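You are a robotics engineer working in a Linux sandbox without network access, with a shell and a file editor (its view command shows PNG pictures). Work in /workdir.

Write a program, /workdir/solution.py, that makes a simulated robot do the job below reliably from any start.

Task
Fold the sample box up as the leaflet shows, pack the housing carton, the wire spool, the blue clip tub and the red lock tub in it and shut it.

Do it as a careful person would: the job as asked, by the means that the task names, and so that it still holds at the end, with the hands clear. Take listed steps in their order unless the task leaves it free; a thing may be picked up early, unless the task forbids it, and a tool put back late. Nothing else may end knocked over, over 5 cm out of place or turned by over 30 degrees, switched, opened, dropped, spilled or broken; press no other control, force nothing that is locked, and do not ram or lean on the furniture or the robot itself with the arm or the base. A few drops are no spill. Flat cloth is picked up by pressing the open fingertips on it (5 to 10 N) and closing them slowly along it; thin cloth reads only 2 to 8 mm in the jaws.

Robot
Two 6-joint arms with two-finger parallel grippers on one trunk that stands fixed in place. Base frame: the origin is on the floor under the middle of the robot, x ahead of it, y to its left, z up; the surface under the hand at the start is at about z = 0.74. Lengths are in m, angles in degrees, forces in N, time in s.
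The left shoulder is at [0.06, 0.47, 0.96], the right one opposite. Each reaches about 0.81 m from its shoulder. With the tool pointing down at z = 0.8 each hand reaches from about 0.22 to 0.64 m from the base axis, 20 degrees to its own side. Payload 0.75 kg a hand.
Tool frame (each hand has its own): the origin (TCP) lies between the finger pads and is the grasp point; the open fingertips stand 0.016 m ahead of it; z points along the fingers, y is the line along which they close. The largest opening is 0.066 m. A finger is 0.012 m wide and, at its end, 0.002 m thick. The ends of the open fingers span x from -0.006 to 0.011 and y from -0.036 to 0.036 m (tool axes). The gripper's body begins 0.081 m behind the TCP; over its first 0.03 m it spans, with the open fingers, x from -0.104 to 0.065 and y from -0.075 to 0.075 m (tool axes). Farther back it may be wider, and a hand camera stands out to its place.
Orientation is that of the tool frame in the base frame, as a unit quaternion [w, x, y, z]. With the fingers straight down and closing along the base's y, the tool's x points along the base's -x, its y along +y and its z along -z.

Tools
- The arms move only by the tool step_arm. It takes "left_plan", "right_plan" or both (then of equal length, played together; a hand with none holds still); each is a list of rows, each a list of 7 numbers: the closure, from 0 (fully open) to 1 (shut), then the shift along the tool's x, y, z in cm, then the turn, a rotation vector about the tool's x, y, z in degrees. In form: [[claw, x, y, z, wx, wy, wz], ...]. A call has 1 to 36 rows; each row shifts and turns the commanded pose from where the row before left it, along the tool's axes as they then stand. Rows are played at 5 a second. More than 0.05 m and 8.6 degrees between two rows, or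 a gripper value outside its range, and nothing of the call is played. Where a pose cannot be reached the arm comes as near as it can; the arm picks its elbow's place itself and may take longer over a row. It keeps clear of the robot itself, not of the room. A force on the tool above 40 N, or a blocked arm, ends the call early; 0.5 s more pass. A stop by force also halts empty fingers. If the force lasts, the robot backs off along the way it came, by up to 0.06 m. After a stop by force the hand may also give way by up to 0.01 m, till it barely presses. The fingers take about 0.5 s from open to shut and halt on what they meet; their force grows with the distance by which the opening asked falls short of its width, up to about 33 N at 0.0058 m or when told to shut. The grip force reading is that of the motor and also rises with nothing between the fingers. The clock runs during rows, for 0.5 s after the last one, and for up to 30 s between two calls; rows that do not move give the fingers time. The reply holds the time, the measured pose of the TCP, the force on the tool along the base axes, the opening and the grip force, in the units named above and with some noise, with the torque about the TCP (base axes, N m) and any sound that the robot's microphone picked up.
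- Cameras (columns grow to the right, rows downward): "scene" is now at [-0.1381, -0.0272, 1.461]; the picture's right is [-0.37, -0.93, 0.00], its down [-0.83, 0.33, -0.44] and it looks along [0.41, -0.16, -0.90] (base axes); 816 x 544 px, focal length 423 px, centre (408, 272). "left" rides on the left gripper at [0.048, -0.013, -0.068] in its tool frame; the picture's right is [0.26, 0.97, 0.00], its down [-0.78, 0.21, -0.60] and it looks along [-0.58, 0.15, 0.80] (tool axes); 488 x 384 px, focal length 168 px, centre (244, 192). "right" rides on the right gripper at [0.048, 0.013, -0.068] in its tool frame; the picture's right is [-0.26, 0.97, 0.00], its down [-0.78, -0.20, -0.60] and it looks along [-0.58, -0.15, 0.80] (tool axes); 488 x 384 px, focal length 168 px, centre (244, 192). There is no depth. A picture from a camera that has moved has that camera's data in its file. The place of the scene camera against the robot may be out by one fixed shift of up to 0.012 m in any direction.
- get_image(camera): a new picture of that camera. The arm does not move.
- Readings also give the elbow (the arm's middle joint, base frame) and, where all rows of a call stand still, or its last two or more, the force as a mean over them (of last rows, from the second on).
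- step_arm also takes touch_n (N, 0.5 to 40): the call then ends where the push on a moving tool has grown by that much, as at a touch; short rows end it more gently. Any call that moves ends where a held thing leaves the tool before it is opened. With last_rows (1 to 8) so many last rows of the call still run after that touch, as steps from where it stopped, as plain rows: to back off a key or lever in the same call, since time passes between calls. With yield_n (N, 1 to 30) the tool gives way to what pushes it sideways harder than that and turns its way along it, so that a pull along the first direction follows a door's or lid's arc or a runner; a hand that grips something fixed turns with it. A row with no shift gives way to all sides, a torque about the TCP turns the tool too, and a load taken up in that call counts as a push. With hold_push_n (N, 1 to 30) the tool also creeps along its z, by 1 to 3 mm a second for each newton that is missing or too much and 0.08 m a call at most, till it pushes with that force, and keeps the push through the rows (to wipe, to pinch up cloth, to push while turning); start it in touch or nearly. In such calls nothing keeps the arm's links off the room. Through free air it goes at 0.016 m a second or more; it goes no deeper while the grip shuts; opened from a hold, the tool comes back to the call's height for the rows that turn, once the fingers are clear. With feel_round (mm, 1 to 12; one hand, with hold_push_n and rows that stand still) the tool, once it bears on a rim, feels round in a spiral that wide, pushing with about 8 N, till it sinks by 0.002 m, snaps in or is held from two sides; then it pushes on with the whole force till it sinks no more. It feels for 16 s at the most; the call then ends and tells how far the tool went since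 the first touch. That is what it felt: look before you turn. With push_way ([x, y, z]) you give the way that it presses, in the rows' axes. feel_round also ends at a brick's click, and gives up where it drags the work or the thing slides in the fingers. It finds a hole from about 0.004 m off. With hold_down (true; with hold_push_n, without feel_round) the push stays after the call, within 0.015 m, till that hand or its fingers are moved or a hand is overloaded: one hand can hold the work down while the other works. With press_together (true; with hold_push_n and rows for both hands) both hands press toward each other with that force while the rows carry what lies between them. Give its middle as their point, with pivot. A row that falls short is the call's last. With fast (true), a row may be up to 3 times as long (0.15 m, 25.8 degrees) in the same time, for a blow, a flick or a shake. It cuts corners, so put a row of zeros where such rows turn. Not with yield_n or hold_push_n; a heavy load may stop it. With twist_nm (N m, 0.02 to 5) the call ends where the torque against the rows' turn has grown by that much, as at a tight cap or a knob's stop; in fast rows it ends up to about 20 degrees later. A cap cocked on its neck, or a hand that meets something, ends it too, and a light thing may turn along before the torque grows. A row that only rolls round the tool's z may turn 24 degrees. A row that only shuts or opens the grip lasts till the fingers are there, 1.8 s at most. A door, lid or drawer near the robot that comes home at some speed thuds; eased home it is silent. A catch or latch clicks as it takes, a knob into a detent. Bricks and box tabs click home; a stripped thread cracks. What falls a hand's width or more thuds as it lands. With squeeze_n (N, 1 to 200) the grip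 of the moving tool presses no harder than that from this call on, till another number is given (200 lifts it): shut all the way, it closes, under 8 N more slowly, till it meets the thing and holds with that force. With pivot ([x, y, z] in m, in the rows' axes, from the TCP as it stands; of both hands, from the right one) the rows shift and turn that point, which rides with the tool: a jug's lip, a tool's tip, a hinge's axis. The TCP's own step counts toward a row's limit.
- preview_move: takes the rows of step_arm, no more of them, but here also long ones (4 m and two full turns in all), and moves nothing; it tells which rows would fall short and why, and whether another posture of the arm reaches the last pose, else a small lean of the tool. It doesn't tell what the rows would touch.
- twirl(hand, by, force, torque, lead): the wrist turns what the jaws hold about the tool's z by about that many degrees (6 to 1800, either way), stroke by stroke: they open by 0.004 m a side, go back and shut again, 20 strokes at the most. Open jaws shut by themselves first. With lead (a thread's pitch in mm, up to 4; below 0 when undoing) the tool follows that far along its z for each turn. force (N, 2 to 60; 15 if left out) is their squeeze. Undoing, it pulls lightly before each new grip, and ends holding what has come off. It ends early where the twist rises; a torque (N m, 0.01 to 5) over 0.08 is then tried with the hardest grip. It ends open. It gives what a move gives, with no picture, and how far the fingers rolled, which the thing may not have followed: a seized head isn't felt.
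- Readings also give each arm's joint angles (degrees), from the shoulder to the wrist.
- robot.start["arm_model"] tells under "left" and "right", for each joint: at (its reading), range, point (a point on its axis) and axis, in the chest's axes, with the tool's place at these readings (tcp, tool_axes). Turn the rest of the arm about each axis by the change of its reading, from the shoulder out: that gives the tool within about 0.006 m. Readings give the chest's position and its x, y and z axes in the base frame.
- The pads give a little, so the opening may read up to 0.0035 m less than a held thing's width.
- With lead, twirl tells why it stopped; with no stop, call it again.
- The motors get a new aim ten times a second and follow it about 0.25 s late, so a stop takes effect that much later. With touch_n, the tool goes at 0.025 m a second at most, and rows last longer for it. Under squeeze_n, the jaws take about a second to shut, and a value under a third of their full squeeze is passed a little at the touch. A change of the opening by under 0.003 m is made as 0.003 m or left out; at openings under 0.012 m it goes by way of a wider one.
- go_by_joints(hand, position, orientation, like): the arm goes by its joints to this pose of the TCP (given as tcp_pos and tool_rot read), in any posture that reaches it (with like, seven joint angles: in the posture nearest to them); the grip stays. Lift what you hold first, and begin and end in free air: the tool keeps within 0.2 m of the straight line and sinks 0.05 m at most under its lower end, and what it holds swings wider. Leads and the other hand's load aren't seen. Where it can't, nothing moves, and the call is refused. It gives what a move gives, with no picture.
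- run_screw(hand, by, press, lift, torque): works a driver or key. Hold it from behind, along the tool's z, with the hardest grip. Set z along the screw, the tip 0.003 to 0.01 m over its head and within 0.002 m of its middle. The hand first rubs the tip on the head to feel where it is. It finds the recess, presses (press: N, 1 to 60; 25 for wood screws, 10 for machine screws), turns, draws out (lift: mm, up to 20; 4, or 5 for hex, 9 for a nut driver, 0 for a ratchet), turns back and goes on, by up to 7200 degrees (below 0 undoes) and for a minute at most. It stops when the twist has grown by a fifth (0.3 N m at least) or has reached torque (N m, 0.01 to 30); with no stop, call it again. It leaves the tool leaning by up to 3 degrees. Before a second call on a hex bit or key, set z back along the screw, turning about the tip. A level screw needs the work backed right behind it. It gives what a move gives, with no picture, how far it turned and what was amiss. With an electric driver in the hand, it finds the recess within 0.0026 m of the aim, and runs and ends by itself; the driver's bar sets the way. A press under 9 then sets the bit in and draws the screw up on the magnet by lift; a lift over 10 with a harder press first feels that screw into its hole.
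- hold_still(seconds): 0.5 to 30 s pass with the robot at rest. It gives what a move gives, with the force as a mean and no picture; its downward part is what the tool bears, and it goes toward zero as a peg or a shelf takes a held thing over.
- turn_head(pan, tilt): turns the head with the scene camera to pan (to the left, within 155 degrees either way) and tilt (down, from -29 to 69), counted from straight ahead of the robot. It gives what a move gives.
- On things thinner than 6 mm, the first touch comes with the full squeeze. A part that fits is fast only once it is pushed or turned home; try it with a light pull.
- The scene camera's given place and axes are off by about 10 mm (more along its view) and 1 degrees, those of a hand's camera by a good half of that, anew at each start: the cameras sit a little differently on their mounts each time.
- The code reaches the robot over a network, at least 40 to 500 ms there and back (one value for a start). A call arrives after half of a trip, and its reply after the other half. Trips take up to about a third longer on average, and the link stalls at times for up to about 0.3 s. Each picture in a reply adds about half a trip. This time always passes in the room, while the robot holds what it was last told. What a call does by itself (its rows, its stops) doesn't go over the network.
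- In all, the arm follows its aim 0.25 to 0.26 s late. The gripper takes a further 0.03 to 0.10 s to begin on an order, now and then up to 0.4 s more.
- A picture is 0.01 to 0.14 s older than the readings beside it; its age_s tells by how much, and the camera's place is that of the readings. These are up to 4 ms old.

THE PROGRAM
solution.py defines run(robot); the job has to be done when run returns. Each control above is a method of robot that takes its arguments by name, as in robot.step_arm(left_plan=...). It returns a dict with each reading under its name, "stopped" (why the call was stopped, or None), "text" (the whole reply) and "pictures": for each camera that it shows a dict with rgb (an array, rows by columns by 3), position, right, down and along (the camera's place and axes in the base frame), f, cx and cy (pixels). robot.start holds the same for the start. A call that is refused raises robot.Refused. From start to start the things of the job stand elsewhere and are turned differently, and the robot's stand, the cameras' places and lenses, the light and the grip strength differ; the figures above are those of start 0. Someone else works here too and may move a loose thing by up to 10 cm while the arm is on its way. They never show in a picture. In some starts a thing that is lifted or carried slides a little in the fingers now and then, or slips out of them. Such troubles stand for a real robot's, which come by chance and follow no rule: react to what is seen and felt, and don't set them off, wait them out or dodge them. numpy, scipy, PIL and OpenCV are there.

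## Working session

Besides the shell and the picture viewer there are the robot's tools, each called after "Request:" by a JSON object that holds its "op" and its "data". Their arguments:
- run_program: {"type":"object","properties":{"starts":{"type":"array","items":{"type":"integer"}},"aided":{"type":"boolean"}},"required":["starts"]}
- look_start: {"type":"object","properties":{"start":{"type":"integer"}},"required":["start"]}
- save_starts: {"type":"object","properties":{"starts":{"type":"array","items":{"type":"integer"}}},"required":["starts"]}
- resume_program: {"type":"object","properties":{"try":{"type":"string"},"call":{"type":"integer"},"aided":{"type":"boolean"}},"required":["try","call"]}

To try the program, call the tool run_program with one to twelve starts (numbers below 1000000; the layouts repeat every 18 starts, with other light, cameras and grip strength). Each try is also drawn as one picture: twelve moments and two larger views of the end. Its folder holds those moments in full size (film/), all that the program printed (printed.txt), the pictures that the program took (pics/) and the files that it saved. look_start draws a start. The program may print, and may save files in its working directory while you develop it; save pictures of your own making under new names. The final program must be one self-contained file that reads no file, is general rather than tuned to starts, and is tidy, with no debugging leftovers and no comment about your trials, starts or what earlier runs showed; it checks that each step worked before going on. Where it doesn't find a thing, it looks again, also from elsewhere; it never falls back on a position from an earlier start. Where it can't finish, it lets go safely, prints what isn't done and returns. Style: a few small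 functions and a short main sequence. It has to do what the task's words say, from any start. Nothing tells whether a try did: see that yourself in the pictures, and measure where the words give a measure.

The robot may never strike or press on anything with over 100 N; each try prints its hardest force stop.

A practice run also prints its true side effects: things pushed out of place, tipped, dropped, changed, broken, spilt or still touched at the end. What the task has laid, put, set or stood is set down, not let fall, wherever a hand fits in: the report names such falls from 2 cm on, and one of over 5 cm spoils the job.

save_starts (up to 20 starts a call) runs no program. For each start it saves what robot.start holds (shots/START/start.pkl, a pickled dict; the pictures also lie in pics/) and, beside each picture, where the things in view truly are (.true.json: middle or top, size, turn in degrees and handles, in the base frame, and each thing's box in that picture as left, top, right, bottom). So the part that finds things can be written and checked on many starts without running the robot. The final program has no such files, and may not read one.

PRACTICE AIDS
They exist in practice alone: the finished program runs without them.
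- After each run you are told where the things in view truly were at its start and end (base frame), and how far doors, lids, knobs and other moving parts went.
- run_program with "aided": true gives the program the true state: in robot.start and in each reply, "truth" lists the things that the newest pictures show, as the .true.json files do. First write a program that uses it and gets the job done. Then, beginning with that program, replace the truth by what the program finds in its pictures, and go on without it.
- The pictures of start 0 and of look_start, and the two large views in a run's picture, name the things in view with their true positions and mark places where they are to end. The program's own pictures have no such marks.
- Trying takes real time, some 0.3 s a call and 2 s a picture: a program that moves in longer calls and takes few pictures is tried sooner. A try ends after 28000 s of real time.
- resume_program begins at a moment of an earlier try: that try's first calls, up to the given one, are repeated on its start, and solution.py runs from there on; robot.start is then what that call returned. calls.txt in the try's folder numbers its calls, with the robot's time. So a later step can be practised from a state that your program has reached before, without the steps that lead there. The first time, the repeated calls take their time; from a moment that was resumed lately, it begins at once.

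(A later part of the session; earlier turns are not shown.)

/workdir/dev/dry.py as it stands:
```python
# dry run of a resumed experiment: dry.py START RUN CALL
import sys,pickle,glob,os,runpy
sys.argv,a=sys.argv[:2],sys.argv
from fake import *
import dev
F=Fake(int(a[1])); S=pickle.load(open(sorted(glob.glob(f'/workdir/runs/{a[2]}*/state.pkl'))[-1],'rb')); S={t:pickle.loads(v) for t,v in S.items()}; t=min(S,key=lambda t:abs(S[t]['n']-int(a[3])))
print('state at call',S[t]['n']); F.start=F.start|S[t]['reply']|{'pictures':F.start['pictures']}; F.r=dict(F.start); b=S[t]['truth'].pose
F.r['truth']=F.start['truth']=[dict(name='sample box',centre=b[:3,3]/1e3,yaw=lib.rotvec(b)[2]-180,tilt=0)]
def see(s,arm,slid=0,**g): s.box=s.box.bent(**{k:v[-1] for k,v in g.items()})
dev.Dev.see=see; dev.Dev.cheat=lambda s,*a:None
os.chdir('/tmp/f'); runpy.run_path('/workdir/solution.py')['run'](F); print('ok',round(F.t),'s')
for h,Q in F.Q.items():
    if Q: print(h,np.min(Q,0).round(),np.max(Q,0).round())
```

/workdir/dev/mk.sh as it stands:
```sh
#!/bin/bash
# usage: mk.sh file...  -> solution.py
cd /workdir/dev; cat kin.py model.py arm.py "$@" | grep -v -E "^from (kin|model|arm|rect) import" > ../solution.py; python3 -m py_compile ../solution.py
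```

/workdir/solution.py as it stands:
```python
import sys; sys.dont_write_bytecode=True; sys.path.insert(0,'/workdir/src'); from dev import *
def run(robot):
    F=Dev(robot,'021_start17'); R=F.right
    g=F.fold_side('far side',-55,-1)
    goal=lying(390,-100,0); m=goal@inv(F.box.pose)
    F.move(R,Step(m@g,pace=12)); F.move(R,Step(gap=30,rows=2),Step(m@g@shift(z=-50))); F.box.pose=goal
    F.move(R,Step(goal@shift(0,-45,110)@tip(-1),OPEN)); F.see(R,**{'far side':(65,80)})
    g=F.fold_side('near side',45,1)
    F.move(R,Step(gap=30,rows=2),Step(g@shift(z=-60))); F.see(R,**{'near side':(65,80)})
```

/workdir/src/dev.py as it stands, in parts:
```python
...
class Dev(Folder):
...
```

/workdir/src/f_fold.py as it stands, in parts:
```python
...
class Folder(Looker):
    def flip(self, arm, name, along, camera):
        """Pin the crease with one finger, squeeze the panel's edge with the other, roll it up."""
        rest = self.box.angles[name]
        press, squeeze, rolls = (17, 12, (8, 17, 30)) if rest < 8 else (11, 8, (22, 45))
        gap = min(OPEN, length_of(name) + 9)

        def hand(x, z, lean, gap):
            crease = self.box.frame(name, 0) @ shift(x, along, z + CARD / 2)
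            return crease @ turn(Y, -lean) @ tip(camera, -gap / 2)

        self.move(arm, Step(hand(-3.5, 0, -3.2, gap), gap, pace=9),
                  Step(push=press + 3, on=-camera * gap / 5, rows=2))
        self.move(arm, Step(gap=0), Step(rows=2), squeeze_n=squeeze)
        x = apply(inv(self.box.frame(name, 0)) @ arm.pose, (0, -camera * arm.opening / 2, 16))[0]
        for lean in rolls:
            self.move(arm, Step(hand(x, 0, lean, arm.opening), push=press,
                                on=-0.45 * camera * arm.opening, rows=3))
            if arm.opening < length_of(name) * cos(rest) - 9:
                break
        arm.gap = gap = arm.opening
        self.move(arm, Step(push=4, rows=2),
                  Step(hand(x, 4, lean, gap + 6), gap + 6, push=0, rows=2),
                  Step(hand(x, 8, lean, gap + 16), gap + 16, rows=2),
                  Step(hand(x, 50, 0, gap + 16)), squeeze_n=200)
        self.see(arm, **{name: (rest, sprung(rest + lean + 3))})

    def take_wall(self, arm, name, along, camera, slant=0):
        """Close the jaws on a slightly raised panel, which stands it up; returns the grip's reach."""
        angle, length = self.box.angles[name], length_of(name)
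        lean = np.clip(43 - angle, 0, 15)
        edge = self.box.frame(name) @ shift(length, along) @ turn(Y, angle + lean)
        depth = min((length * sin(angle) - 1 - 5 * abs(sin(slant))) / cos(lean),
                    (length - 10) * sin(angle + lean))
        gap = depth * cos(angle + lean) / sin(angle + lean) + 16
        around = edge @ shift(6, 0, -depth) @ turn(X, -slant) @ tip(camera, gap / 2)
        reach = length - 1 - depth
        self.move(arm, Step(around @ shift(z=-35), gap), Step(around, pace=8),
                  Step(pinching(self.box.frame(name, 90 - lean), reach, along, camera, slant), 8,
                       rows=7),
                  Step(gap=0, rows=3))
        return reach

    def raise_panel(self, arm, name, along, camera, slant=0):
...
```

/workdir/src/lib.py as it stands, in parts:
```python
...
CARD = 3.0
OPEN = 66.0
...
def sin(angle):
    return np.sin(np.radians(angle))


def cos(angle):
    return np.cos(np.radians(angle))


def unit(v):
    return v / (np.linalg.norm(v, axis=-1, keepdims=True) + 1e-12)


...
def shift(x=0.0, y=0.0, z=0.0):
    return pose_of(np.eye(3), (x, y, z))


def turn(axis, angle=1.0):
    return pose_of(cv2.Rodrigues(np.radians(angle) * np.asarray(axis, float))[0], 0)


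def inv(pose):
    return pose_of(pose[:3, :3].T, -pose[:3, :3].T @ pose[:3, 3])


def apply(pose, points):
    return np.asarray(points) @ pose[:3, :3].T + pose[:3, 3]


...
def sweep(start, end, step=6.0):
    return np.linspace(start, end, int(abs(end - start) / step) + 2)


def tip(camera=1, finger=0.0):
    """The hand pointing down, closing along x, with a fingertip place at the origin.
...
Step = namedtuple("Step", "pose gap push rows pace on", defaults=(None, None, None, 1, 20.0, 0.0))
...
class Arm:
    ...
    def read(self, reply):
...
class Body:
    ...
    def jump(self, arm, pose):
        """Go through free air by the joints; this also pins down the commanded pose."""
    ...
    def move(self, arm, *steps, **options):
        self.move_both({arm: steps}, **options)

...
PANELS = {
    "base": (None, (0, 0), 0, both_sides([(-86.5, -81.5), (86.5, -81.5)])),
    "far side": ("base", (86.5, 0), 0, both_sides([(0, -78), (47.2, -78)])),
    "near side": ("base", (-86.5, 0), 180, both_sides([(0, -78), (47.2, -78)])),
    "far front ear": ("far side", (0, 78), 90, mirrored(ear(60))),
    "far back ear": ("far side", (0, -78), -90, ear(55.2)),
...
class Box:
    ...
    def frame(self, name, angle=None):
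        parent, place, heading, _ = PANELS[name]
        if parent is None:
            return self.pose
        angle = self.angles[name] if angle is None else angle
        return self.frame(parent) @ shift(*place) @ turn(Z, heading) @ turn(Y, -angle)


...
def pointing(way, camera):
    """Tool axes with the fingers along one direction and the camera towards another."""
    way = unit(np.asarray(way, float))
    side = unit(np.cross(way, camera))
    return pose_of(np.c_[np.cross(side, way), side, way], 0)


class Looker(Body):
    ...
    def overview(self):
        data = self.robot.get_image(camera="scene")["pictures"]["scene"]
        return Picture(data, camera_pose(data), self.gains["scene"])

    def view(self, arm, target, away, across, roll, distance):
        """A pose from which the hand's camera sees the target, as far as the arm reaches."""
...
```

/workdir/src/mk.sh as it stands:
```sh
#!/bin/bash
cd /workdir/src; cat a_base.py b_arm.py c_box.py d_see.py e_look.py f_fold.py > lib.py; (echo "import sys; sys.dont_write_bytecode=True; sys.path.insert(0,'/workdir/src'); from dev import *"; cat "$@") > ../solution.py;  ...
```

```bash
cd /workdir; cat runs/025*/out.txt
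```

```text
33 resumed at 61.7 61.7
35 raise_pa r 110,-55,43 e -2,-0,-2 g66/0 F7 @=355,-101,16
36 fit r s0.84 -1.8,-6.4,0.2 0.1,0.2,-0.6
37 flip r 110,-64,-1 e 1,-1,-1 g55/0 F27 
38 flip r 108,-63,-1 e 1,-1,-1 g51/10 F27 @=357,-101,16
39 flip r 106,-63,4 e -1,-1,-1 g50/10 F21 fs=12
40 flip r 108,-62,7 e -5,-3,-2 g44/0 F11 fs=4 @=352,-103,15
41 flip r 90,-64,4 e -12,-5,-8 r 0,2,-2 g0/25 F5 @=357,-102,15
42 flip r 92,-61,50 e 0,-1,-1 g16/0 F17 
43 fit r s0.65 -1.7,-6.0,-0.1 0.0,0.0,-0.7
44 flip r 107,-64,-1 e -1,-1,-1 g55/0 F26 
45 flip r 106,-64,-1 e -0,-2,-1 g52/10 F23 @=359,-101,15
46 flip r 106,-62,4 e -1,-2,-1 g51/10 F20 fs=17 @=359,-102,14
47 flip r 108,-62,7 e -5,-3,-1 g46/5 F15 fs=23 @=354,-103,13
48 flip r 107,-63,12 e -5,-5,-0 r 0,1,-2 g44/10 F16 fs=35 @=351,-102,12
49 flip r 124,-58,50 e 0,-1,-2 g60/0 F19 fs=12 @=349,-103,12
50 fit r s0.77 -1.0,-6.2,0.2 0.0,0.2,0.0
51 flip r 110,-63,-1 e 0,-2,-1 g56/0 F21 
52 flip r 108,-63,-1 e 1,-2,-1 g49/8 F24 @=352,-103,12
53 flip r 107,-64,9 e -3,-3,-1 g44/9 F16 fs=33 @=348,-103,12
54 flip r 102,-62,17 e -2,-3,-0 r 2,1,-2 g43/7 F18 fs=55 @=349,-101,10
55 flip r 118,-60,50 e -1,-1,-1 g59/0 F18 fs=24 @=348,-102,10
56 fit r s0.71 -0.6,-5.9,-0.0 0.1,0.0,-0.3
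57 flip r 109,-63,-1 e -1,-2,-1 g55/0 F23 
58 flip r 104,-63,-1 e -2,-1,-1 g46/8 F24 @=352,-101,10
59 flip r 105,-62,9 e -3,-3,-1 g39/8 F17 fs=50 @=348,-102,9
60 flip r 99,-61,15 e -3,-3,-0 r 1,1,-2 g38/6 F16 fs=72 @=347,-102,8
61 flip r 115,-59,51 e -1,-1,-1 g54/0 F18 fs=35 @=346,-102,8
62 fit r s0.75 -0.4,-5.8,0.2 0.1,0.1,-0.2
63 take_wal r 96,-61,28 e -0,4,7 g3/33 F18 fs=73 @=338,-101,9
65 fold_sid r 64,-58,19 e -1,4,5 g2/32 F11 fs=138 ffe=-4 fbe=-4 @=353,-99,7
66 fold_sid r 91,-59,29 e 5,1,9 g2/32 F14 fs=82 ffe=-1 fbe=-1 @=349,-104,9
67 run r 93,-60,29 e -3,6,8 g2/33 F25 fs=79 @=383,-91,1
68 run r 105,-66,67 e -0,-0,-2 g30/0 F8 
69 run r 5,-53,108 e -1,1,-2 g66/0 F17 
70 fit r s0.80 0.2,-7.0,0.2 0.1,0.2,-0.7
72 raise_pa r -112,-52,45 e -1,-1,-0 g66/0 F5 
73 fit r s0.88 -0.2,-5.3,-0.1 0.1,0.2,-0.5
74 flip r -113,-52,-0 e -2,-2,-0 g56/0 F32 
75 flip r -109,-52,-0 e -1,-2,-0 g46/10 F23 @=379,-91,1
76 flip r -109,-52,4 e 0,-2,-0 g46/10 F22 ns=11
77 flip r -107,-52,8 e 0,-3,-1 g46/10 F23 ns=20
78 flip r -106,-54,12 e 1,-3,-1 r -1,-2,1 g45/9 F34 ns=31 @=380,-90,1
79 flip r -120,-51,51 e -1,-1,-1 g61/0 F14 ns=11 @=382,-90,1
80 fit r s0.79 -0.6,-5.2,0.1 0.2,0.1,-0.2
81 flip r -114,-51,0 e -2,-1,-0 g55/0 F21 
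82 flip r -109,-51,0 e -1,-1,-0 g45/7 F21 @=378,-90,1
83 flip r -107,-52,9 e 0,-2,-1 g44/5 F23 ns=35
84 flip r -101,-52,17 e 1,-2,-0 r -1,-2,2 g43/7 F30 ns=57
85 flip r -116,-51,51 e -1,1,-1 g60/0 F13 ns=26 @=378,-89,1
86 fit r s0.76 -0.5,-4.9,-0.1 0.3,0.2,0.1
87 flip r -112,-52,0 e -1,-1,0 g56/0 F26 
88 flip r -105,-50,0 e 2,-2,0 g41/6 F21 @=373,-89,2
89 flip r -103,-50,9 e 1,-2,-0 g40/6 F22 ns=52
90 flip r -98,-51,15 e 1,-3,-0 r -1,-2,2 g37/6 F31 ns=75
91 flip r -111,-51,49 e -1,0,-2 g54/0 F15 ns=36 @=373,-88,1
92 fit r s0.80 -0.4,-5.5,-0.0 0.2,0.1,0.3
93 take_wal r -93,-49,27 e 5,3,6 g3/33 F4 ns=75 @=382,-87,1
95 fold_sid r -66,-49,19 e 6,0,4 g2/34 F14 ns=136 nfe=-2 nbe=-2 @=373,-89,2
96 fold_sid r -90,-49,28 e 2,2,7 g2/33 F9 ns=80 @=374,-88,1
97 run r -102,-51,78 e 0,1,-1 g30/0 F8 @=375,-87,1
98 fit r s0.81 -0.5,-4.8,0.1 -0.0,0.0,-0.2
```

```bash
cd /workdir/src; python3 - <<'E'
s=open('f_fold.py').read()
s=s.replace("""                  Step(gap=0, rows=3))
        return reach
""","""                  Step(gap=0, rows=3))
        return apply(inv(self.box.pose) @ arm.pose, (3.4, 0, 16))[2] / cos(lean)
""")
s=s.replace("hand(-3.5, 0, -3.2, gap)","hand(-2.5, 0, -3.2, gap)")
s+='''
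    def pin(self, arm, y, force=12):
        """Hold the blank down with the open fingertips, the hand leaning to its own side."""
        side = np.sign(arm.shoulder[1])
        down = self.box.pose @ shift(0, y, CARD / 2) @ turn(X, -30 * side) @ tip(side)
        self.jump(arm, shift(z=100) @ down)
        self.move(arm, Step(shift(z=70) @ down, OPEN))
        self.see(arm)
        down = self.box.pose @ shift(0, y, CARD / 2) @ turn(X, -30 * side) @ tip(side)
        self.move(arm, Step(down, 40, pace=12), Step(push=force, rows=2))

    def unpin(self, arm):
        self.move(arm, Step(push=0), Step(shift(z=100) @ arm.aim))

    def fold_ear(self, arm, name):
        """Sweep an ear well past its place with the shut fingers."""
        out = unit((self.box.frame(name)[:3, 3] - arm.shoulder) * (1, 1, 0))
        axes = pointing(out * sin(22) - Z * cos(22), -out)
        height = np.sign(PANELS[name][3][0][1]) * 44

        def behind(angle):
            ear = self.box.frame(name, angle)
            clear = max(10, 5 + 22 * axes[:3, 2] @ ear[:3, 2])
            return shift(*apply(ear, (33, height, -clear))) @ axes @ shift(-3.4, 0, 6)

        start = self.box.angles[name] - 20
        self.move(arm, Step(shift(z=50) @ behind(start), 0), Step(behind(start), pace=12),
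                  *[Step(behind(a)) for a in sweep(start, 150, 10)], Step(rows=25))
        self.move(arm, *[Step(behind(a)) for a in sweep(150, 65, 15)], Step(shift(z=60) @ behind(65)))
        self.move(arm, Step(gap=OPEN, rows=3))
        self.see(arm, **{name: (0, 45, 75)})
'''
open('f_fold.py','w').write(s)
E
cat > e6.py <<'E'
def run(robot):
    F=Dev(robot,'025'); R,L=F.right,F.left
    F.move(R,Step(shift(z=50)@R.aim))
    F.pin(R,-60); F.jump(L,F.view(L,apply(F.box.pose,(0,110,20)),20,0,0,90)); F.see(L)
    F.fold_ear(L,'near front ear'); F.fold_ear(L,'far front ear')
    F.unpin(R); F.jump(R,F.view(R,apply(F.box.pose,(0,-150,20)),20,0,0,90)); F.pin(L,60); F.see(R)
    F.fold_ear(R,'near back ear'); F.fold_ear(R,'far back ear'); F.unpin(L); F.overview()
E
./mk.sh e6.py; cd ../dev; python3 dry.py 17 025 98 2>&1 | tail -3
```

```text
ok 89 s
left [ 46.  25.  55.  -3.  24. -59.] [ 67.  55. 102.  32.  52.   6.]
right [  31.    2.   96.   -8.    2. -110.] [ 61.  35. 140.  62.  53.   8.]
```

```bash
cd /workdir/src; python3 - <<'E'
s=open('f_fold.py').read()
s=s.replace("""        out = unit((self.box.frame(name)[:3, 3] - arm.shoulder) * (1, 1, 0))
        axes = pointing(out * sin(22) - Z * cos(22), -out)
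""","""        out = (self.box.frame(name)[:3, 3] - arm.shoulder) * (1, 1, 0)
        lean = np.clip((np.linalg.norm(out) - 420) / 6, 0, 28)
        axes = pointing(unit(out) * sin(lean) - Z * cos(lean), -out)
""")
open('f_fold.py','w').write(s)
E
sed -i 's/(0,-150,20)),20/(0,-150,20)),5/' e6.py; ./mk.sh e6.py; cd ../dev; python3 dry.py 17 025 98 2>&1 | tail -3
```

```text
ok 89 s
left [ 46.  26.  64.  -4.  28. -59.] [67. 52. 99. 32. 45.  7.]
right [  31.   11.   88.   -8.   29. -110.] [ 61.  38. 124.  62.  53.   3.]
```

Request:
{"op": "resume_program", "data": {"try": "025_start17", "call": 98, "aided": true}}

```text
start 17: the program crashed; ended at 294 s after 25 calls; force stops 1, the hardest at 40 N; side effects: sample box is still touched; sample box right side is still touched; picture: runs/026_start17/film.png
truly, at the start (base frame, m): sample box middle [0.405, -0.088, 0.741], turned -167.0 degrees; housing carton middle [0.526, 0.156, 0.751], turned 96.0 degrees; sample box inside top [0.406, -0.09, 0.743], turned -167.0 degrees; wire spool middle [0.642, 0.203, 0.751], turned 96.0 degrees; blue clip tub middle [0.338, 0.178, 0.751], turned 103.0 degrees; red lock tub middle [0.302, 0.339, 0.751], turned -3.0 degrees; sample box right side middle [0.298, -0.113, 0.741], turned to 0.0 degrees (shut 90.0, open 0.0); sample box front wall middle [0.381, 0.014, 0.741], turned to -0.0 degrees (shut 90.0, open 0.0); sample box right front ear middle [0.274, -0.009, 0.741], turned to -0.0 degrees (shut 90.0, open 0.0); sample box wall top middle [0.375, 0.041, 0.741], turned to -0.0 degrees (shut 90.0, open 0.0); sample box inner wall middle [0.369, 0.066, 0.741], turned to 0.0 degrees (shut 90.0, open 0.0); sample box back wall middle [0.43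, -0.19, 0.741], turned to -0.0 degrees (shut 90.0, open 0.0); sample box right back ear middle [0.323, -0.215, 0.741], turned to 0.0 degrees (shut 90.0, open 0.0); sample box left side middle [0.513, -0.063, 0.741], turned to 0.0 degrees (shut 90.0, open 0.0); sample box left front ear middle [0.488, 0.042, 0.741], turned to -0.0 degrees (shut 90.0, open 0.0); black lead plug middle [0.467, 0.406, 0.746], turned -90.0 degrees
truly, at the end (base frame, m): sample box middle [0.403, -0.08, 0.741], turned 177.0 degrees; housing carton middle [0.526, 0.156, 0.751], turned 96.0 degrees; sample box inside top [0.403, -0.081, 0.743], turned 177.0 degrees; wire spool middle [0.642, 0.203, 0.751], turned 96.0 degrees; blue clip tub middle [0.338, 0.178, 0.751], turned 103.0 degrees; red lock tub middle [0.302, 0.339, 0.751], turned -3.0 degrees; sample box right back ear middle [0.322, -0.181, 0.763], turned to 1.5 degrees (shut 90.0, open 0.0); sample box front wall middle [0.408, 0.025, 0.742], turned to 0.5 degrees (shut 90.0, open 0.0); sample box right side middle [0.326, -0.076, 0.763], turned to 114.3 degrees (shut 90.0, open 0.0); sample box right front ear middle [0.332, 0.031, 0.763], turned to 1.3 degrees (shut 90.0, open 0.0); sample box back wall middle [0.398, -0.185, 0.741], turned to 0.0 degrees (shut 90.0, open 0.0); sample box inner wall middle [0.411, 0.079, 0.742], turned to 0.7 degrees (shut 90.0, open 0.0); sample box left front ear middle [0.498, 0.023, 0.765], turned to 0.3 degrees (shut 90.0, open 0.0); sample box left side middle [0.493, -0.084, 0.765], turned to 81.0 degrees (shut 90.0, open 0.0); sample box right lid wing middle [0.293, -0.283, 0.742], turned to 0.2 degrees (shut 90.0, open 0.0); sample box lid middle [0.393, -0.285, 0.741], turned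 to -0.0 degrees (shut 90.0, open 0.0)
truly, parts that move: sample box right side turns from 90 (shut) to 0 (open) degrees: 0 at the start, 0 to 135.5 on the way, 114.3 at the end; sample box front wall turns from 90 (shut) to 0 (open) degrees: -0 at the start, -0 to 0.5 on the way, 0.5 at the end; sample box right front ear turns from 90 (shut) to 0 (open) degrees: -0 at the start, -1.5 to 2.4 on the way, 1.3 at the end; sample box wall top turns from 90 (shut) to 0 (open) degrees: -0 at the start, -0.7 to 0.7 on the way, -0.7 at the end; sample box inner wall turns from 90 (shut) to 0 (open) degrees: 0 at the start, 0 to 1 on the way, 0.7 at the end; sample box back wall turns from 90 (shut) to 0 (open) degrees: -0 at the start, -0 to 0.5 on the way, 0 at the end; sample box right back ear turns from 90 (shut) to 0 (open) degrees: 0 at the start, -1.5 to 1.5 on the way, 1.5 at the end; sample box left side turns from 90 (shut) to 0 (open) degrees: 0 at the start, 0 to 137.5 on the way, 81 at the end
Traceback (most recent call last):
  File "solution.py", line 8, in run
    F.fold_ear(R,'near back ear'); F.fold_ear(R,'far back ear'); F.unpin(L); F.overview()
    ~~~~~~~~~~^^^^^^^^^^^^^^^^^^^
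  File "/workdir/src/lib.py", line 784, in fold_ear
    self.move(arm, Step(shift(z=50) @ behind(start), 0), Step(behind(start), pace=12),
    ~~~~~~~~~^^^^^^^^^^^^^^^^^^^^^^^^^^^^^^^^^^^^^^^^^^^^^^^^^^^^^^^^^^^^^^^^^^^^^^^^^
  File "/workdir/src/lib.py", line 232, in move
    self.move_both({arm: steps}, **options)
    ~~~~~~~~~~~~~~^^^^^^^^^^^^^^^^^^^^^^^^^
  File "/workdir/src/dev.py", line 32, in move_both
    try: Folder.move_both(s,plans,**k); s.save()
         ~~~~~~~~~~~~~~~~^^^^^^^^^^^^^
  File "/workdir/src/lib.py", line 243, in move_both
    raise Trouble(self.reply["stopped"] or "a hand fell short")
lib.Trouble: stopped in row 32 (right hand): the force on the tool passed its limit at 40 N (the readings are from after the stop) (hand on the other arm); the commanded pose is now the measured one
```

```bash
cd /workdir; cat runs/026*/out.txt
```

```text
97 resumed at 229.2 229.5
98 run r -103,-52,128 e -0,0,-2 g30/0 F9 fs=79 ns=79 @=375,-87,1
100 pin r -3,-66,70 e -1,0,-1 g66/0 F3 
101 fit r s0.75 -1.0,-6.4,-0.1 -0.0,0.1,-0.1
102 pin r -2,-67,3 e -1,-0,2 g41/2 F24 
104 fit l s0.71 1.4,-5.3,-0.5 -0.0,-0.1,-0.1
106 fold_ear l -75,39,28 e -2,-3,1 g0/26 F13 ns=117 @=381,-89,-1
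107 fold_ear l -77,88,86 e -1,-1,-0 g0/26 F7 ns=80 nfe=2 @=382,-89,-1
108 fold_ear l -78,88,87 e -2,-1,0 g66/0 F3 
109 fit l s0.76 0.5,-5.2,-0.1 -0.1,-0.1,-0.8
111 fold_ear l 76,69,33 e 14,13,2 g0/26 F23 fs=121 @=388,-94,-6
112 fold_ear l 68,98,90 e 1,1,1 g0/26 F7 fs=81 @=388,-94,-5
113 fold_ear l 69,97,91 e 2,1,2 g66/0 F7 @=388,-93,-5
114 fit l s0.47 -0.2,-6.4,0.2 -0.0,-0.1,0.6 fs=77/81
115 unpin r -7,-63,101 e -1,0,-0 g41/0 F8 @=387,-91,-5
118 pin l 2,51,72 e 1,-0,0 g66/0 F7 
119 fit l s0.69 0.9,-5.5,-0.8 -0.2,0.1,-0.7 fs=77/81
120 pin l 2,55,3 e 1,0,3 g40/1 F19 @=388,-91,-5
121 fit r s0.73 -1.2,-6.8,-0.3 0.0,-0.0,-0.6 fs=78/81
122 fold_ear r -82,-87,25 e 6,-17,-1 r -1,0,-4 g0/0 F8 ns=114 nbe=2 @=403,-80,-3 stopped in row 32 (right hand): the force on the tool passed its limit
```

```bash
cd /workdir; ls; ls src dev runs | head -120; wc -l src/*.py
```

```text
__pycache__
dev
pics
runs
shots
solution.py
src
start0
v
dev:
a1.py
a2.py
a3.py
a4.py
a5.py
a5b.py
a6.py
a7.py
a8.py
arm.py
common.py
dry.py
e1.py
e2.py
e3.py
e4.py
e5.py
e6.py
e7.py
e8.py
e9.py
fake.py
fits.pkl
g.pkl
kin.py
mk.sh
model.py
mont.py
rect.py

runs:
002_start12
003_start12
004_start12
004_start17
005_start12
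006_start12
007_start12
008_start17
009_start17
010_start17
011_start17
012_start17
013_start17
014_start17
015_start17
016_start17
017_start17
018_start17
019_start17
020_start17
021_start1
021_start15
021_start17
021_start3
022_start17
023_start17
024_start17
025_start17
026_start17

src:
a_base.py
b_arm.py
c_box.py
d_see.py
dev.py
e1.py
e2.py
e3.py
e4.py
e5.py
e6.py
e_look.py
f_fold.py
lib.py
mk.sh
t1.py
   92 src/a_base.py
  152 src/b_arm.py
  137 src/c_box.py
  196 src/d_see.py
   57 src/dev.py
   11 src/e1.py
   25 src/e2.py
   13 src/e3.py
   26 src/e4.py
    8 src/e5.py
    7 src/e6.py
   96 src/e_look.py
  115 src/f_fold.py
  788 src/lib.py
   15 src/t1.py
 1738 total
```

```bash
cd /workdir/src; cat a_base.py b_arm.py c_box.py
```

```text
"""Fold the sample box, pack the four parts in it and shut it.

Lengths are in mm, angles in degrees (joints in radians); poses are 4 x 4 matrices.
"""
from collections import namedtuple
from itertools import product

import cv2
import numpy as np
from scipy.optimize import least_squares
from scipy.spatial.transform import Rotation

X, Y, Z = np.eye(3)
TABLE = 740.0
CARD = 3.0
OPEN = 66.0


class Trouble(Exception):
    """A step did not work."""


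# ---------------------------------------------------------------- geometry

def sin(angle):
    return np.sin(np.radians(angle))


def cos(angle):
    return np.cos(np.radians(angle))


def unit(v):
    return v / (np.linalg.norm(v, axis=-1, keepdims=True) + 1e-12)


def pose_of(rot, pos):
    pose = np.eye(4)
    pose[:3, :3], pose[:3, 3] = rot, pos
    return pose


def shift(x=0.0, y=0.0, z=0.0):
    return pose_of(np.eye(3), (x, y, z))


def turn(axis, angle=1.0):
    return pose_of(cv2.Rodrigues(np.radians(angle) * np.asarray(axis, float))[0], 0)


def inv(pose):
    return pose_of(pose[:3, :3].T, -pose[:3, :3].T @ pose[:3, 3])


def apply(pose, points):
    return np.asarray(points) @ pose[:3, :3].T + pose[:3, 3]


def rotvec(pose):
    return Rotation.from_matrix(pose[:3, :3]).as_rotvec(degrees=True)


def blend(a, b, t):
    return pose_of((a @ turn(rotvec(inv(a) @ b), t))[:3, :3], (1 - t) * a[:3, 3] + t * b[:3, 3])


def sweep(start, end, step=6.0):
    return np.linspace(start, end, int(abs(end - start) / step) + 2)


def tip(camera=1, finger=0.0):
    """The hand pointing down, closing along x, with a fingertip place at the origin.

    camera: the side (+y or -y) its camera is on; finger: that place's x from the jaws' middle.
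    """
    axes = np.c_[camera * Y, camera * X, -Z]
    return shift(-finger) @ pose_of(axes, 0) @ shift(-3.4, 0, -16)



def camera_pose(picture):
    axes = Rotation.from_matrix(np.c_[picture["right"], picture["down"], picture["along"]])
    return pose_of(axes.as_matrix(), 1e3 * np.array(picture["position"]))


def nudge(twist, pivot=(0, 0, 0)):
    """A small shift and turn (six numbers) about a pivot."""
    return shift(*twist[:3]) @ shift(*pivot) @ turn(twist[3:6]) @ inv(shift(*pivot))


def twist_of(change, pivot=(0, 0, 0)):
    return np.r_[apply(change, pivot) - pivot, rotvec(change)]

# ---------------------------------------------------------------- arms

Step = namedtuple("Step", "pose gap push rows pace on", defaults=(None, None, None, 1, 20.0, 0.0))
JOINTS = [0, 1, 3, 4, 5, 6]
ELBOW_UP = np.radians([50, 25, 75, 0, 70, 0])
STIFFNESS = 1e3 * np.array([55, 265, 227, 12, 37, 12])


class Arm:
    """One arm; its commands allow for joint offsets, sag, friction and the wanted push."""

    def __init__(self, name, start):
        model, chest = start["arm_model"][name], np.array(start["chest position"])
        self.name = name
        self.zero = np.radians(model["at"])[JOINTS]
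        self.limits = np.radians(model["range"])[JOINTS]
        self.points = 1e3 * (np.array(model["point"])[JOINTS] + chest)
        self.axes = unit(np.array(model["axis"])[JOINTS])
        axes = Rotation.from_matrix(np.transpose(model["tool_axes"])).as_matrix()
        self.home = pose_of(axes, 1e3 * (model["tcp"] + chest))
        self.shoulder = self.points[0]
        self.offset = np.zeros(6)
        self.read(start)
        self.given_mount = self.mount = inv(self.reading) @ camera_pose(start["pictures"][name])
        self.gap = self.opening
        self.settle(self.reading, self.joints)

    def read(self, reply):
        w, x, y, z = reply[self.name + "_tool_rot"]
        rot = Rotation.from_quat([x, y, z, w]).as_matrix()
        self.reading = pose_of(rot, 1e3 * np.array(reply[self.name + "_tcp_pos"]))
        self.joints = self.refine(np.radians(reply[self.name + "_joint angles"])[JOINTS],
                                  self.reading)
        self.opening = 1e3 * reply[self.name + "_opening"]
        self.grip = reply[self.name + "_grasp_force"]

    def settle(self, command, joints):
        self.command, self.wanted, self.heading = command, joints, np.zeros(6)
        self.aim, self.wrench = self.forward(joints + self.offset)[0], np.zeros(6)

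    def forward(self, joints):
        """The tool's pose and Jacobian at these joint angles."""
        pose, points, axes = np.eye(4), [], []
        for point, axis, angle in zip(self.points, self.axes, np.degrees(joints - self.zero)):
            points.append(apply(pose, point))
            axes.append(pose[:3, :3] @ axis)
            rot = turn(axis, angle)[:3, :3]
            pose = pose @ pose_of(rot, point - rot @ point)
        pose = pose @ self.home
        return pose, np.c_[np.cross(axes, pose[:3, 3] - points), axes].T

    def refine(self, joints, pose, damping=1e-4):
        """One Newton step of the joints towards this pose."""
        weights = np.repeat([1e-3, 1], 3)
        now, jac = self.forward(joints)
        error = weights * np.r_[pose[:3, 3] - now[:3, 3], np.radians(rotvec(pose @ inv(now)))]
        jac = weights[:, None] * jac
        change = np.linalg.solve(jac.T @ jac + damping * np.eye(6), jac.T @ error)
        return joints + change / max(1, np.abs(change).max() / 0.3)

    def inverse(self, pose, near=None):
        """Joint readings at which the tool truly has this pose."""
        joints = (ELBOW_UP if near is None else near) + self.offset
        for _ in range(60):
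            joints, before = self.refine(joints, pose, 1e-6), joints
            if np.abs(joints - before).max() < 1e-4:
                break
        miss = np.linalg.norm(self.forward(joints)[0][:3, 3] - pose[:3, 3])
        joints = joints - self.offset
        if near is None:
            joints = (joints + np.pi) % (2 * np.pi) - np.pi
        if miss > 0.1 or (joints < self.limits[:, 0]).any() or (joints > self.limits[:, 1]).any():
            raise Trouble(f"the {self.name} hand cannot reach {pose[:3, 3].round()}")
        return joints

    @property
    def pose(self):
        return self.forward(self.joints + self.offset)[0]

    def command_for(self, joints, heading, wrench):
        jac = self.forward(joints)[1]
        lever = -jac[2] / 1e3
        sag = np.array([0, 2.7, 0.9, 2.6, 1.8, 0]) * lever
        friction = np.array([0.18, 0.25 + 1.7 * abs(lever[1]), 0.48, 0.18, 0.28, 0.24])
        lead = np.radians(friction * heading - sag) + jac.T @ wrench / STIFFNESS
        return self.forward(joints + lead)[0]

    def row(self, pose, gap, wrench):
        joints = self.inverse(pose, self.wanted)
        self.heading = np.clip(self.heading + np.degrees(joints - self.wanted) / 0.06, -1, 1)
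        command = self.command_for(joints, self.heading, wrench)
        change = inv(self.command) @ command
        self.command, self.wanted = command, joints
        closure = 1.0 if gap < 10 else max(0.0, 1 - gap / OPEN)
        return [float(v) for v in (closure, *change[:3, 3] / 10, *rotvec(change))]

    def rows(self, steps):
        rows = []
        for step in steps:
            pose = self.aim if step.pose is None else step.pose
            gap = self.gap if step.gap is None else step.gap
            wrench = self.wrench
            if step.push is not None:
                force = -step.push * Z if np.isscalar(step.push) else np.array(step.push)
                wrench = np.r_[force, np.cross(pose[:3, :3] @ (3.4, step.on, 16), force)]
            change = inv(self.aim) @ pose
            count = int(np.ceil(max(step.rows, np.linalg.norm(change[:3, 3]) / step.pace,
                                    np.linalg.norm(rotvec(change)) / 6.01)))
            for t in np.arange(1, count + 1) / count:
                rows.append(self.row(blend(self.aim, pose, t), self.gap + t * (gap - self.gap),
                                     self.wrench + t * (wrench - self.wrench)))
            self.aim, self.gap, self.wrench = pose, gap, wrench
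        return rows


class Body:
    """Both arms and the link to the robot."""

    def __init__(self, robot, start):
        self.robot = robot
        self.left, self.right = Arm("left", start), Arm("right", start)

    def take(self, reply):
        self.reply = reply
        self.left.read(reply)
        self.right.read(reply)

    def jump(self, arm, pose):
        """Go through free air by the joints; this also pins down the commanded pose."""
        joints = arm.inverse(pose)
        command = arm.command_for(joints, np.zeros(6), np.zeros(6))
        x, y, z, w = Rotation.from_matrix(command[:3, :3]).as_quat().tolist()
        self.take(self.robot.go_by_joints(
            hand=arm.name, position=(command[:3, 3] / 1e3).tolist(), orientation=[w, x, y, z],
            like=np.degrees(np.insert(joints, 2, 0)).tolist()))
        arm.settle(command, joints)

    def move(self, arm, *steps, **options):
        self.move_both({arm: steps}, **options)

    def move_both(self, plans, **options):
        plans = {arm: arm.rows(steps) for arm, steps in plans.items()}
        count = max(map(len, plans.values()))
        for rows in plans.values():
            rows += [rows[-1][:1] + [0.0] * 6] * (count - len(rows))
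        for i in range(0, count, 36):
            part = {arm.name + "_plan": rows[i:i + 36] for arm, rows in plans.items()}
            self.take(self.robot.step_arm(**part, **options))
            if self.reply["stopped"] or "out of reach" in self.reply["text"]:
                raise Trouble(self.reply["stopped"] or "a hand fell short")


# ---------------------------------------------------------------- the box

def both_sides(half):
    return half + [(x, -y) for x, y in reversed(half)]


def mirrored(outline):
    return [(x, -y) for x, y in reversed(outline)]


def ear(length):
    return [(0, 2.9), (length, 2.9), (length, 35.2), (length - 20.4, 45.3), (0, 45.3)]


WING = [(0, 4.4), (16.2, 12.6), (28.7, 28.4), (39.3, 49.1), (39.3, 131.4), (0, 146.7)]
# Each panel: parent, hinge place and heading in the parent, outline. A panel's x runs away
# from its hinge and its z is the normal of its inner face. The base's y points to the front wall.
PANELS = {
    "base": (None, (0, 0), 0, both_sides([(-86.5, -81.5), (86.5, -81.5)])),
    "far side": ("base", (86.5, 0), 0, both_sides([(0, -78), (47.2, -78)])),
    "near side": ("base", (-86.5, 0), 180, both_sides([(0, -78), (47.2, -78)])),
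    "far front ear": ("far side", (0, 78), 90, mirrored(ear(60))),
    "far back ear": ("far side", (0, -78), -90, ear(55.2)),
    "near front ear": ("near side", (0, -78), -90, ear(60)),
    "near back ear": ("near side", (0, 78), 90, mirrored(ear(55.2))),
    "front": ("base", (0, 81.5), 90, both_sides([(0, -87.9), (47, -87.9)])),
    "top": ("front", (47, 0), 0, both_sides([(0, -87.9), (6.8, -87.9)])),
    "inner": ("top", (6.8, 0), 0, both_sides([(0, -82.8), (44.8, -82.8)])),
    "back": ("base", (0, -81.5), -90, both_sides([(0, -86.6), (47.1, -86.6)])),
    "lid": ("back", (47.1, 0), 0, both_sides([(0, -82), (152.9, -82)])),
    "flap": ("lid", (152.9, 0), 0, both_sides([(0, -77.8), (39.2, -65.8)])),
    "far wing": ("lid", (0, 82), 90, mirrored(WING)),
    "near wing": ("lid", (0, -82), -90, WING),
}
HINGES = list(PANELS)[1:]
SLOT = [(29.6, 72.6), (29.6, 76.4), (65.3, 76.4), (65.3, 72.6)]
CUTS = {
    "base": [SLOT, [(-x, y) for x, y in reversed(SLOT)]],
    "inner": [both_sides([(0, -82.8), (44.8, -82.8), (44.8, -64.3), (47.8, -64.3),
                          (47.8, -30.7), (44.8, -30.7)])],
}
Edges = namedtuple("Edges", "points outward along motion")


def lying(x, y, yaw):
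    return shift(x, y, TABLE + CARD / 2) @ turn(Z, yaw)


class Box:
    """Where the blank lies and how far each crease is folded."""

    def __init__(self, pose, angles=None):
        self.pose, self.angles = pose, dict.fromkeys(HINGES, 0.0) | (angles or {})

    def bent(self, **angles):
        return Box(self.pose, self.angles | angles)

    def frame(self, name, angle=None):
        parent, place, heading, _ = PANELS[name]
        if parent is None:
            return self.pose
        angle = self.angles[name] if angle is None else angle
        return self.frame(parent) @ shift(*place) @ turn(Z, heading) @ turn(Y, -angle)


    def frames(self):
        return np.array([self.frame(name) for name in PANELS])

    def nudged(self, change, pivot):
        angles = {name: self.angles[name] + step for name, step in zip(HINGES, change[6:])}
        return Box(nudge(change, pivot) @ self.pose, angles)

    def covers(self, eye, points):
        """For each panel and point: whether the panel lies between the eye and the point."""
        covered = []
        for frame, (*_, outline) in zip(self.frames(), PANELS.values()):
            start, ends = apply(inv(frame), eye), apply(inv(frame), points)
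            share = (start[2] - np.sign(start[2]) * CARD / 2) / (start[2] - ends[:, 2] + 1e-9)
            hits = start + share[:, None] * (ends - start)
            covered.append((share > 0) & (share < 0.99) & inside(outline, hits))
        return np.array(covered)

    def edges(self, eye):
        """The cut edges that can be seen from the eye."""
        points, outward, owner = CUT_EDGES
        frames = self.frames()
        rot, origin = frames[owner, :3, :3], frames[owner, :3, 3]
        points = np.einsum("nij,nj->ni", rot, points) + origin
        facing = (unit(eye - points) * rot[:, :, 2]).sum(1)
        normal = rot[:, :, 2] * np.sign(facing)[:, None]
        points = points + normal * CARD / 2
        outward = np.einsum("nij,nj->ni", rot, outward)
        seen = (np.abs(facing) > 0.15) & ~self.covers(eye, points).any(0)
        motion = np.cross(points[:, None] - frames[1:, :3, 3], frames[1:, :3, 1])
        motion *= np.radians(1) * CARRIED[owner][:, :, None]
        return Edges(*(v[seen] for v in (points, outward, np.cross(normal, outward), motion)))


def inside(outline, points):
    corners = np.array(outline, float)
    sides, rays = np.roll(corners, -1, 0) - corners, points[:, None, :2] - corners
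    return (sides[:, 0] * rays[..., 1] > sides[:, 1] * rays[..., 0]).all(1)


def lineage(name):
    return [name] + lineage(PANELS[name][0]) if name else []


def dots(line, spacing):
    """Points along a line of corners, and the line's direction at each."""
    line = np.array(line, float)
    points, along = [], []
    for a, b in zip(line, line[1:]):
        count = max(1, int(np.linalg.norm(b - a) / spacing))
        points += list(np.linspace(a, b, count + 2)[1:-1])
        along += [unit(b - a)] * count
    return np.array(points), np.array(along)


def cut_edges():
    """Points on the blank's cut edges, their outward directions and their panels' numbers."""
    flat, found = Box(np.eye(4)).frames(), []
    outlines = [outline for *_, outline in PANELS.values()]
    for number, name in enumerate(PANELS):
        for line in CUTS.get(name, [outlines[number]]):
            points, along = dots([(x, y, 0) for x, y in line + line[:1]], 4)
            outward = np.cross(along, Z)
            beyond = apply(flat[number], points + outward / 2)
            joined = np.any([inside(outline, apply(inv(frame), beyond)) for frame, outline
                             in zip(flat, outlines)], 0) & (name != "base")
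            found.append((points[~joined], outward[~joined], np.full((~joined).sum(), number)))
    return [np.concatenate(part) for part in zip(*found)]


CUT_EDGES = cut_edges()
CARRIED = np.array([[hinge in lineage(name) for hinge in HINGES] for name in PANELS])
```

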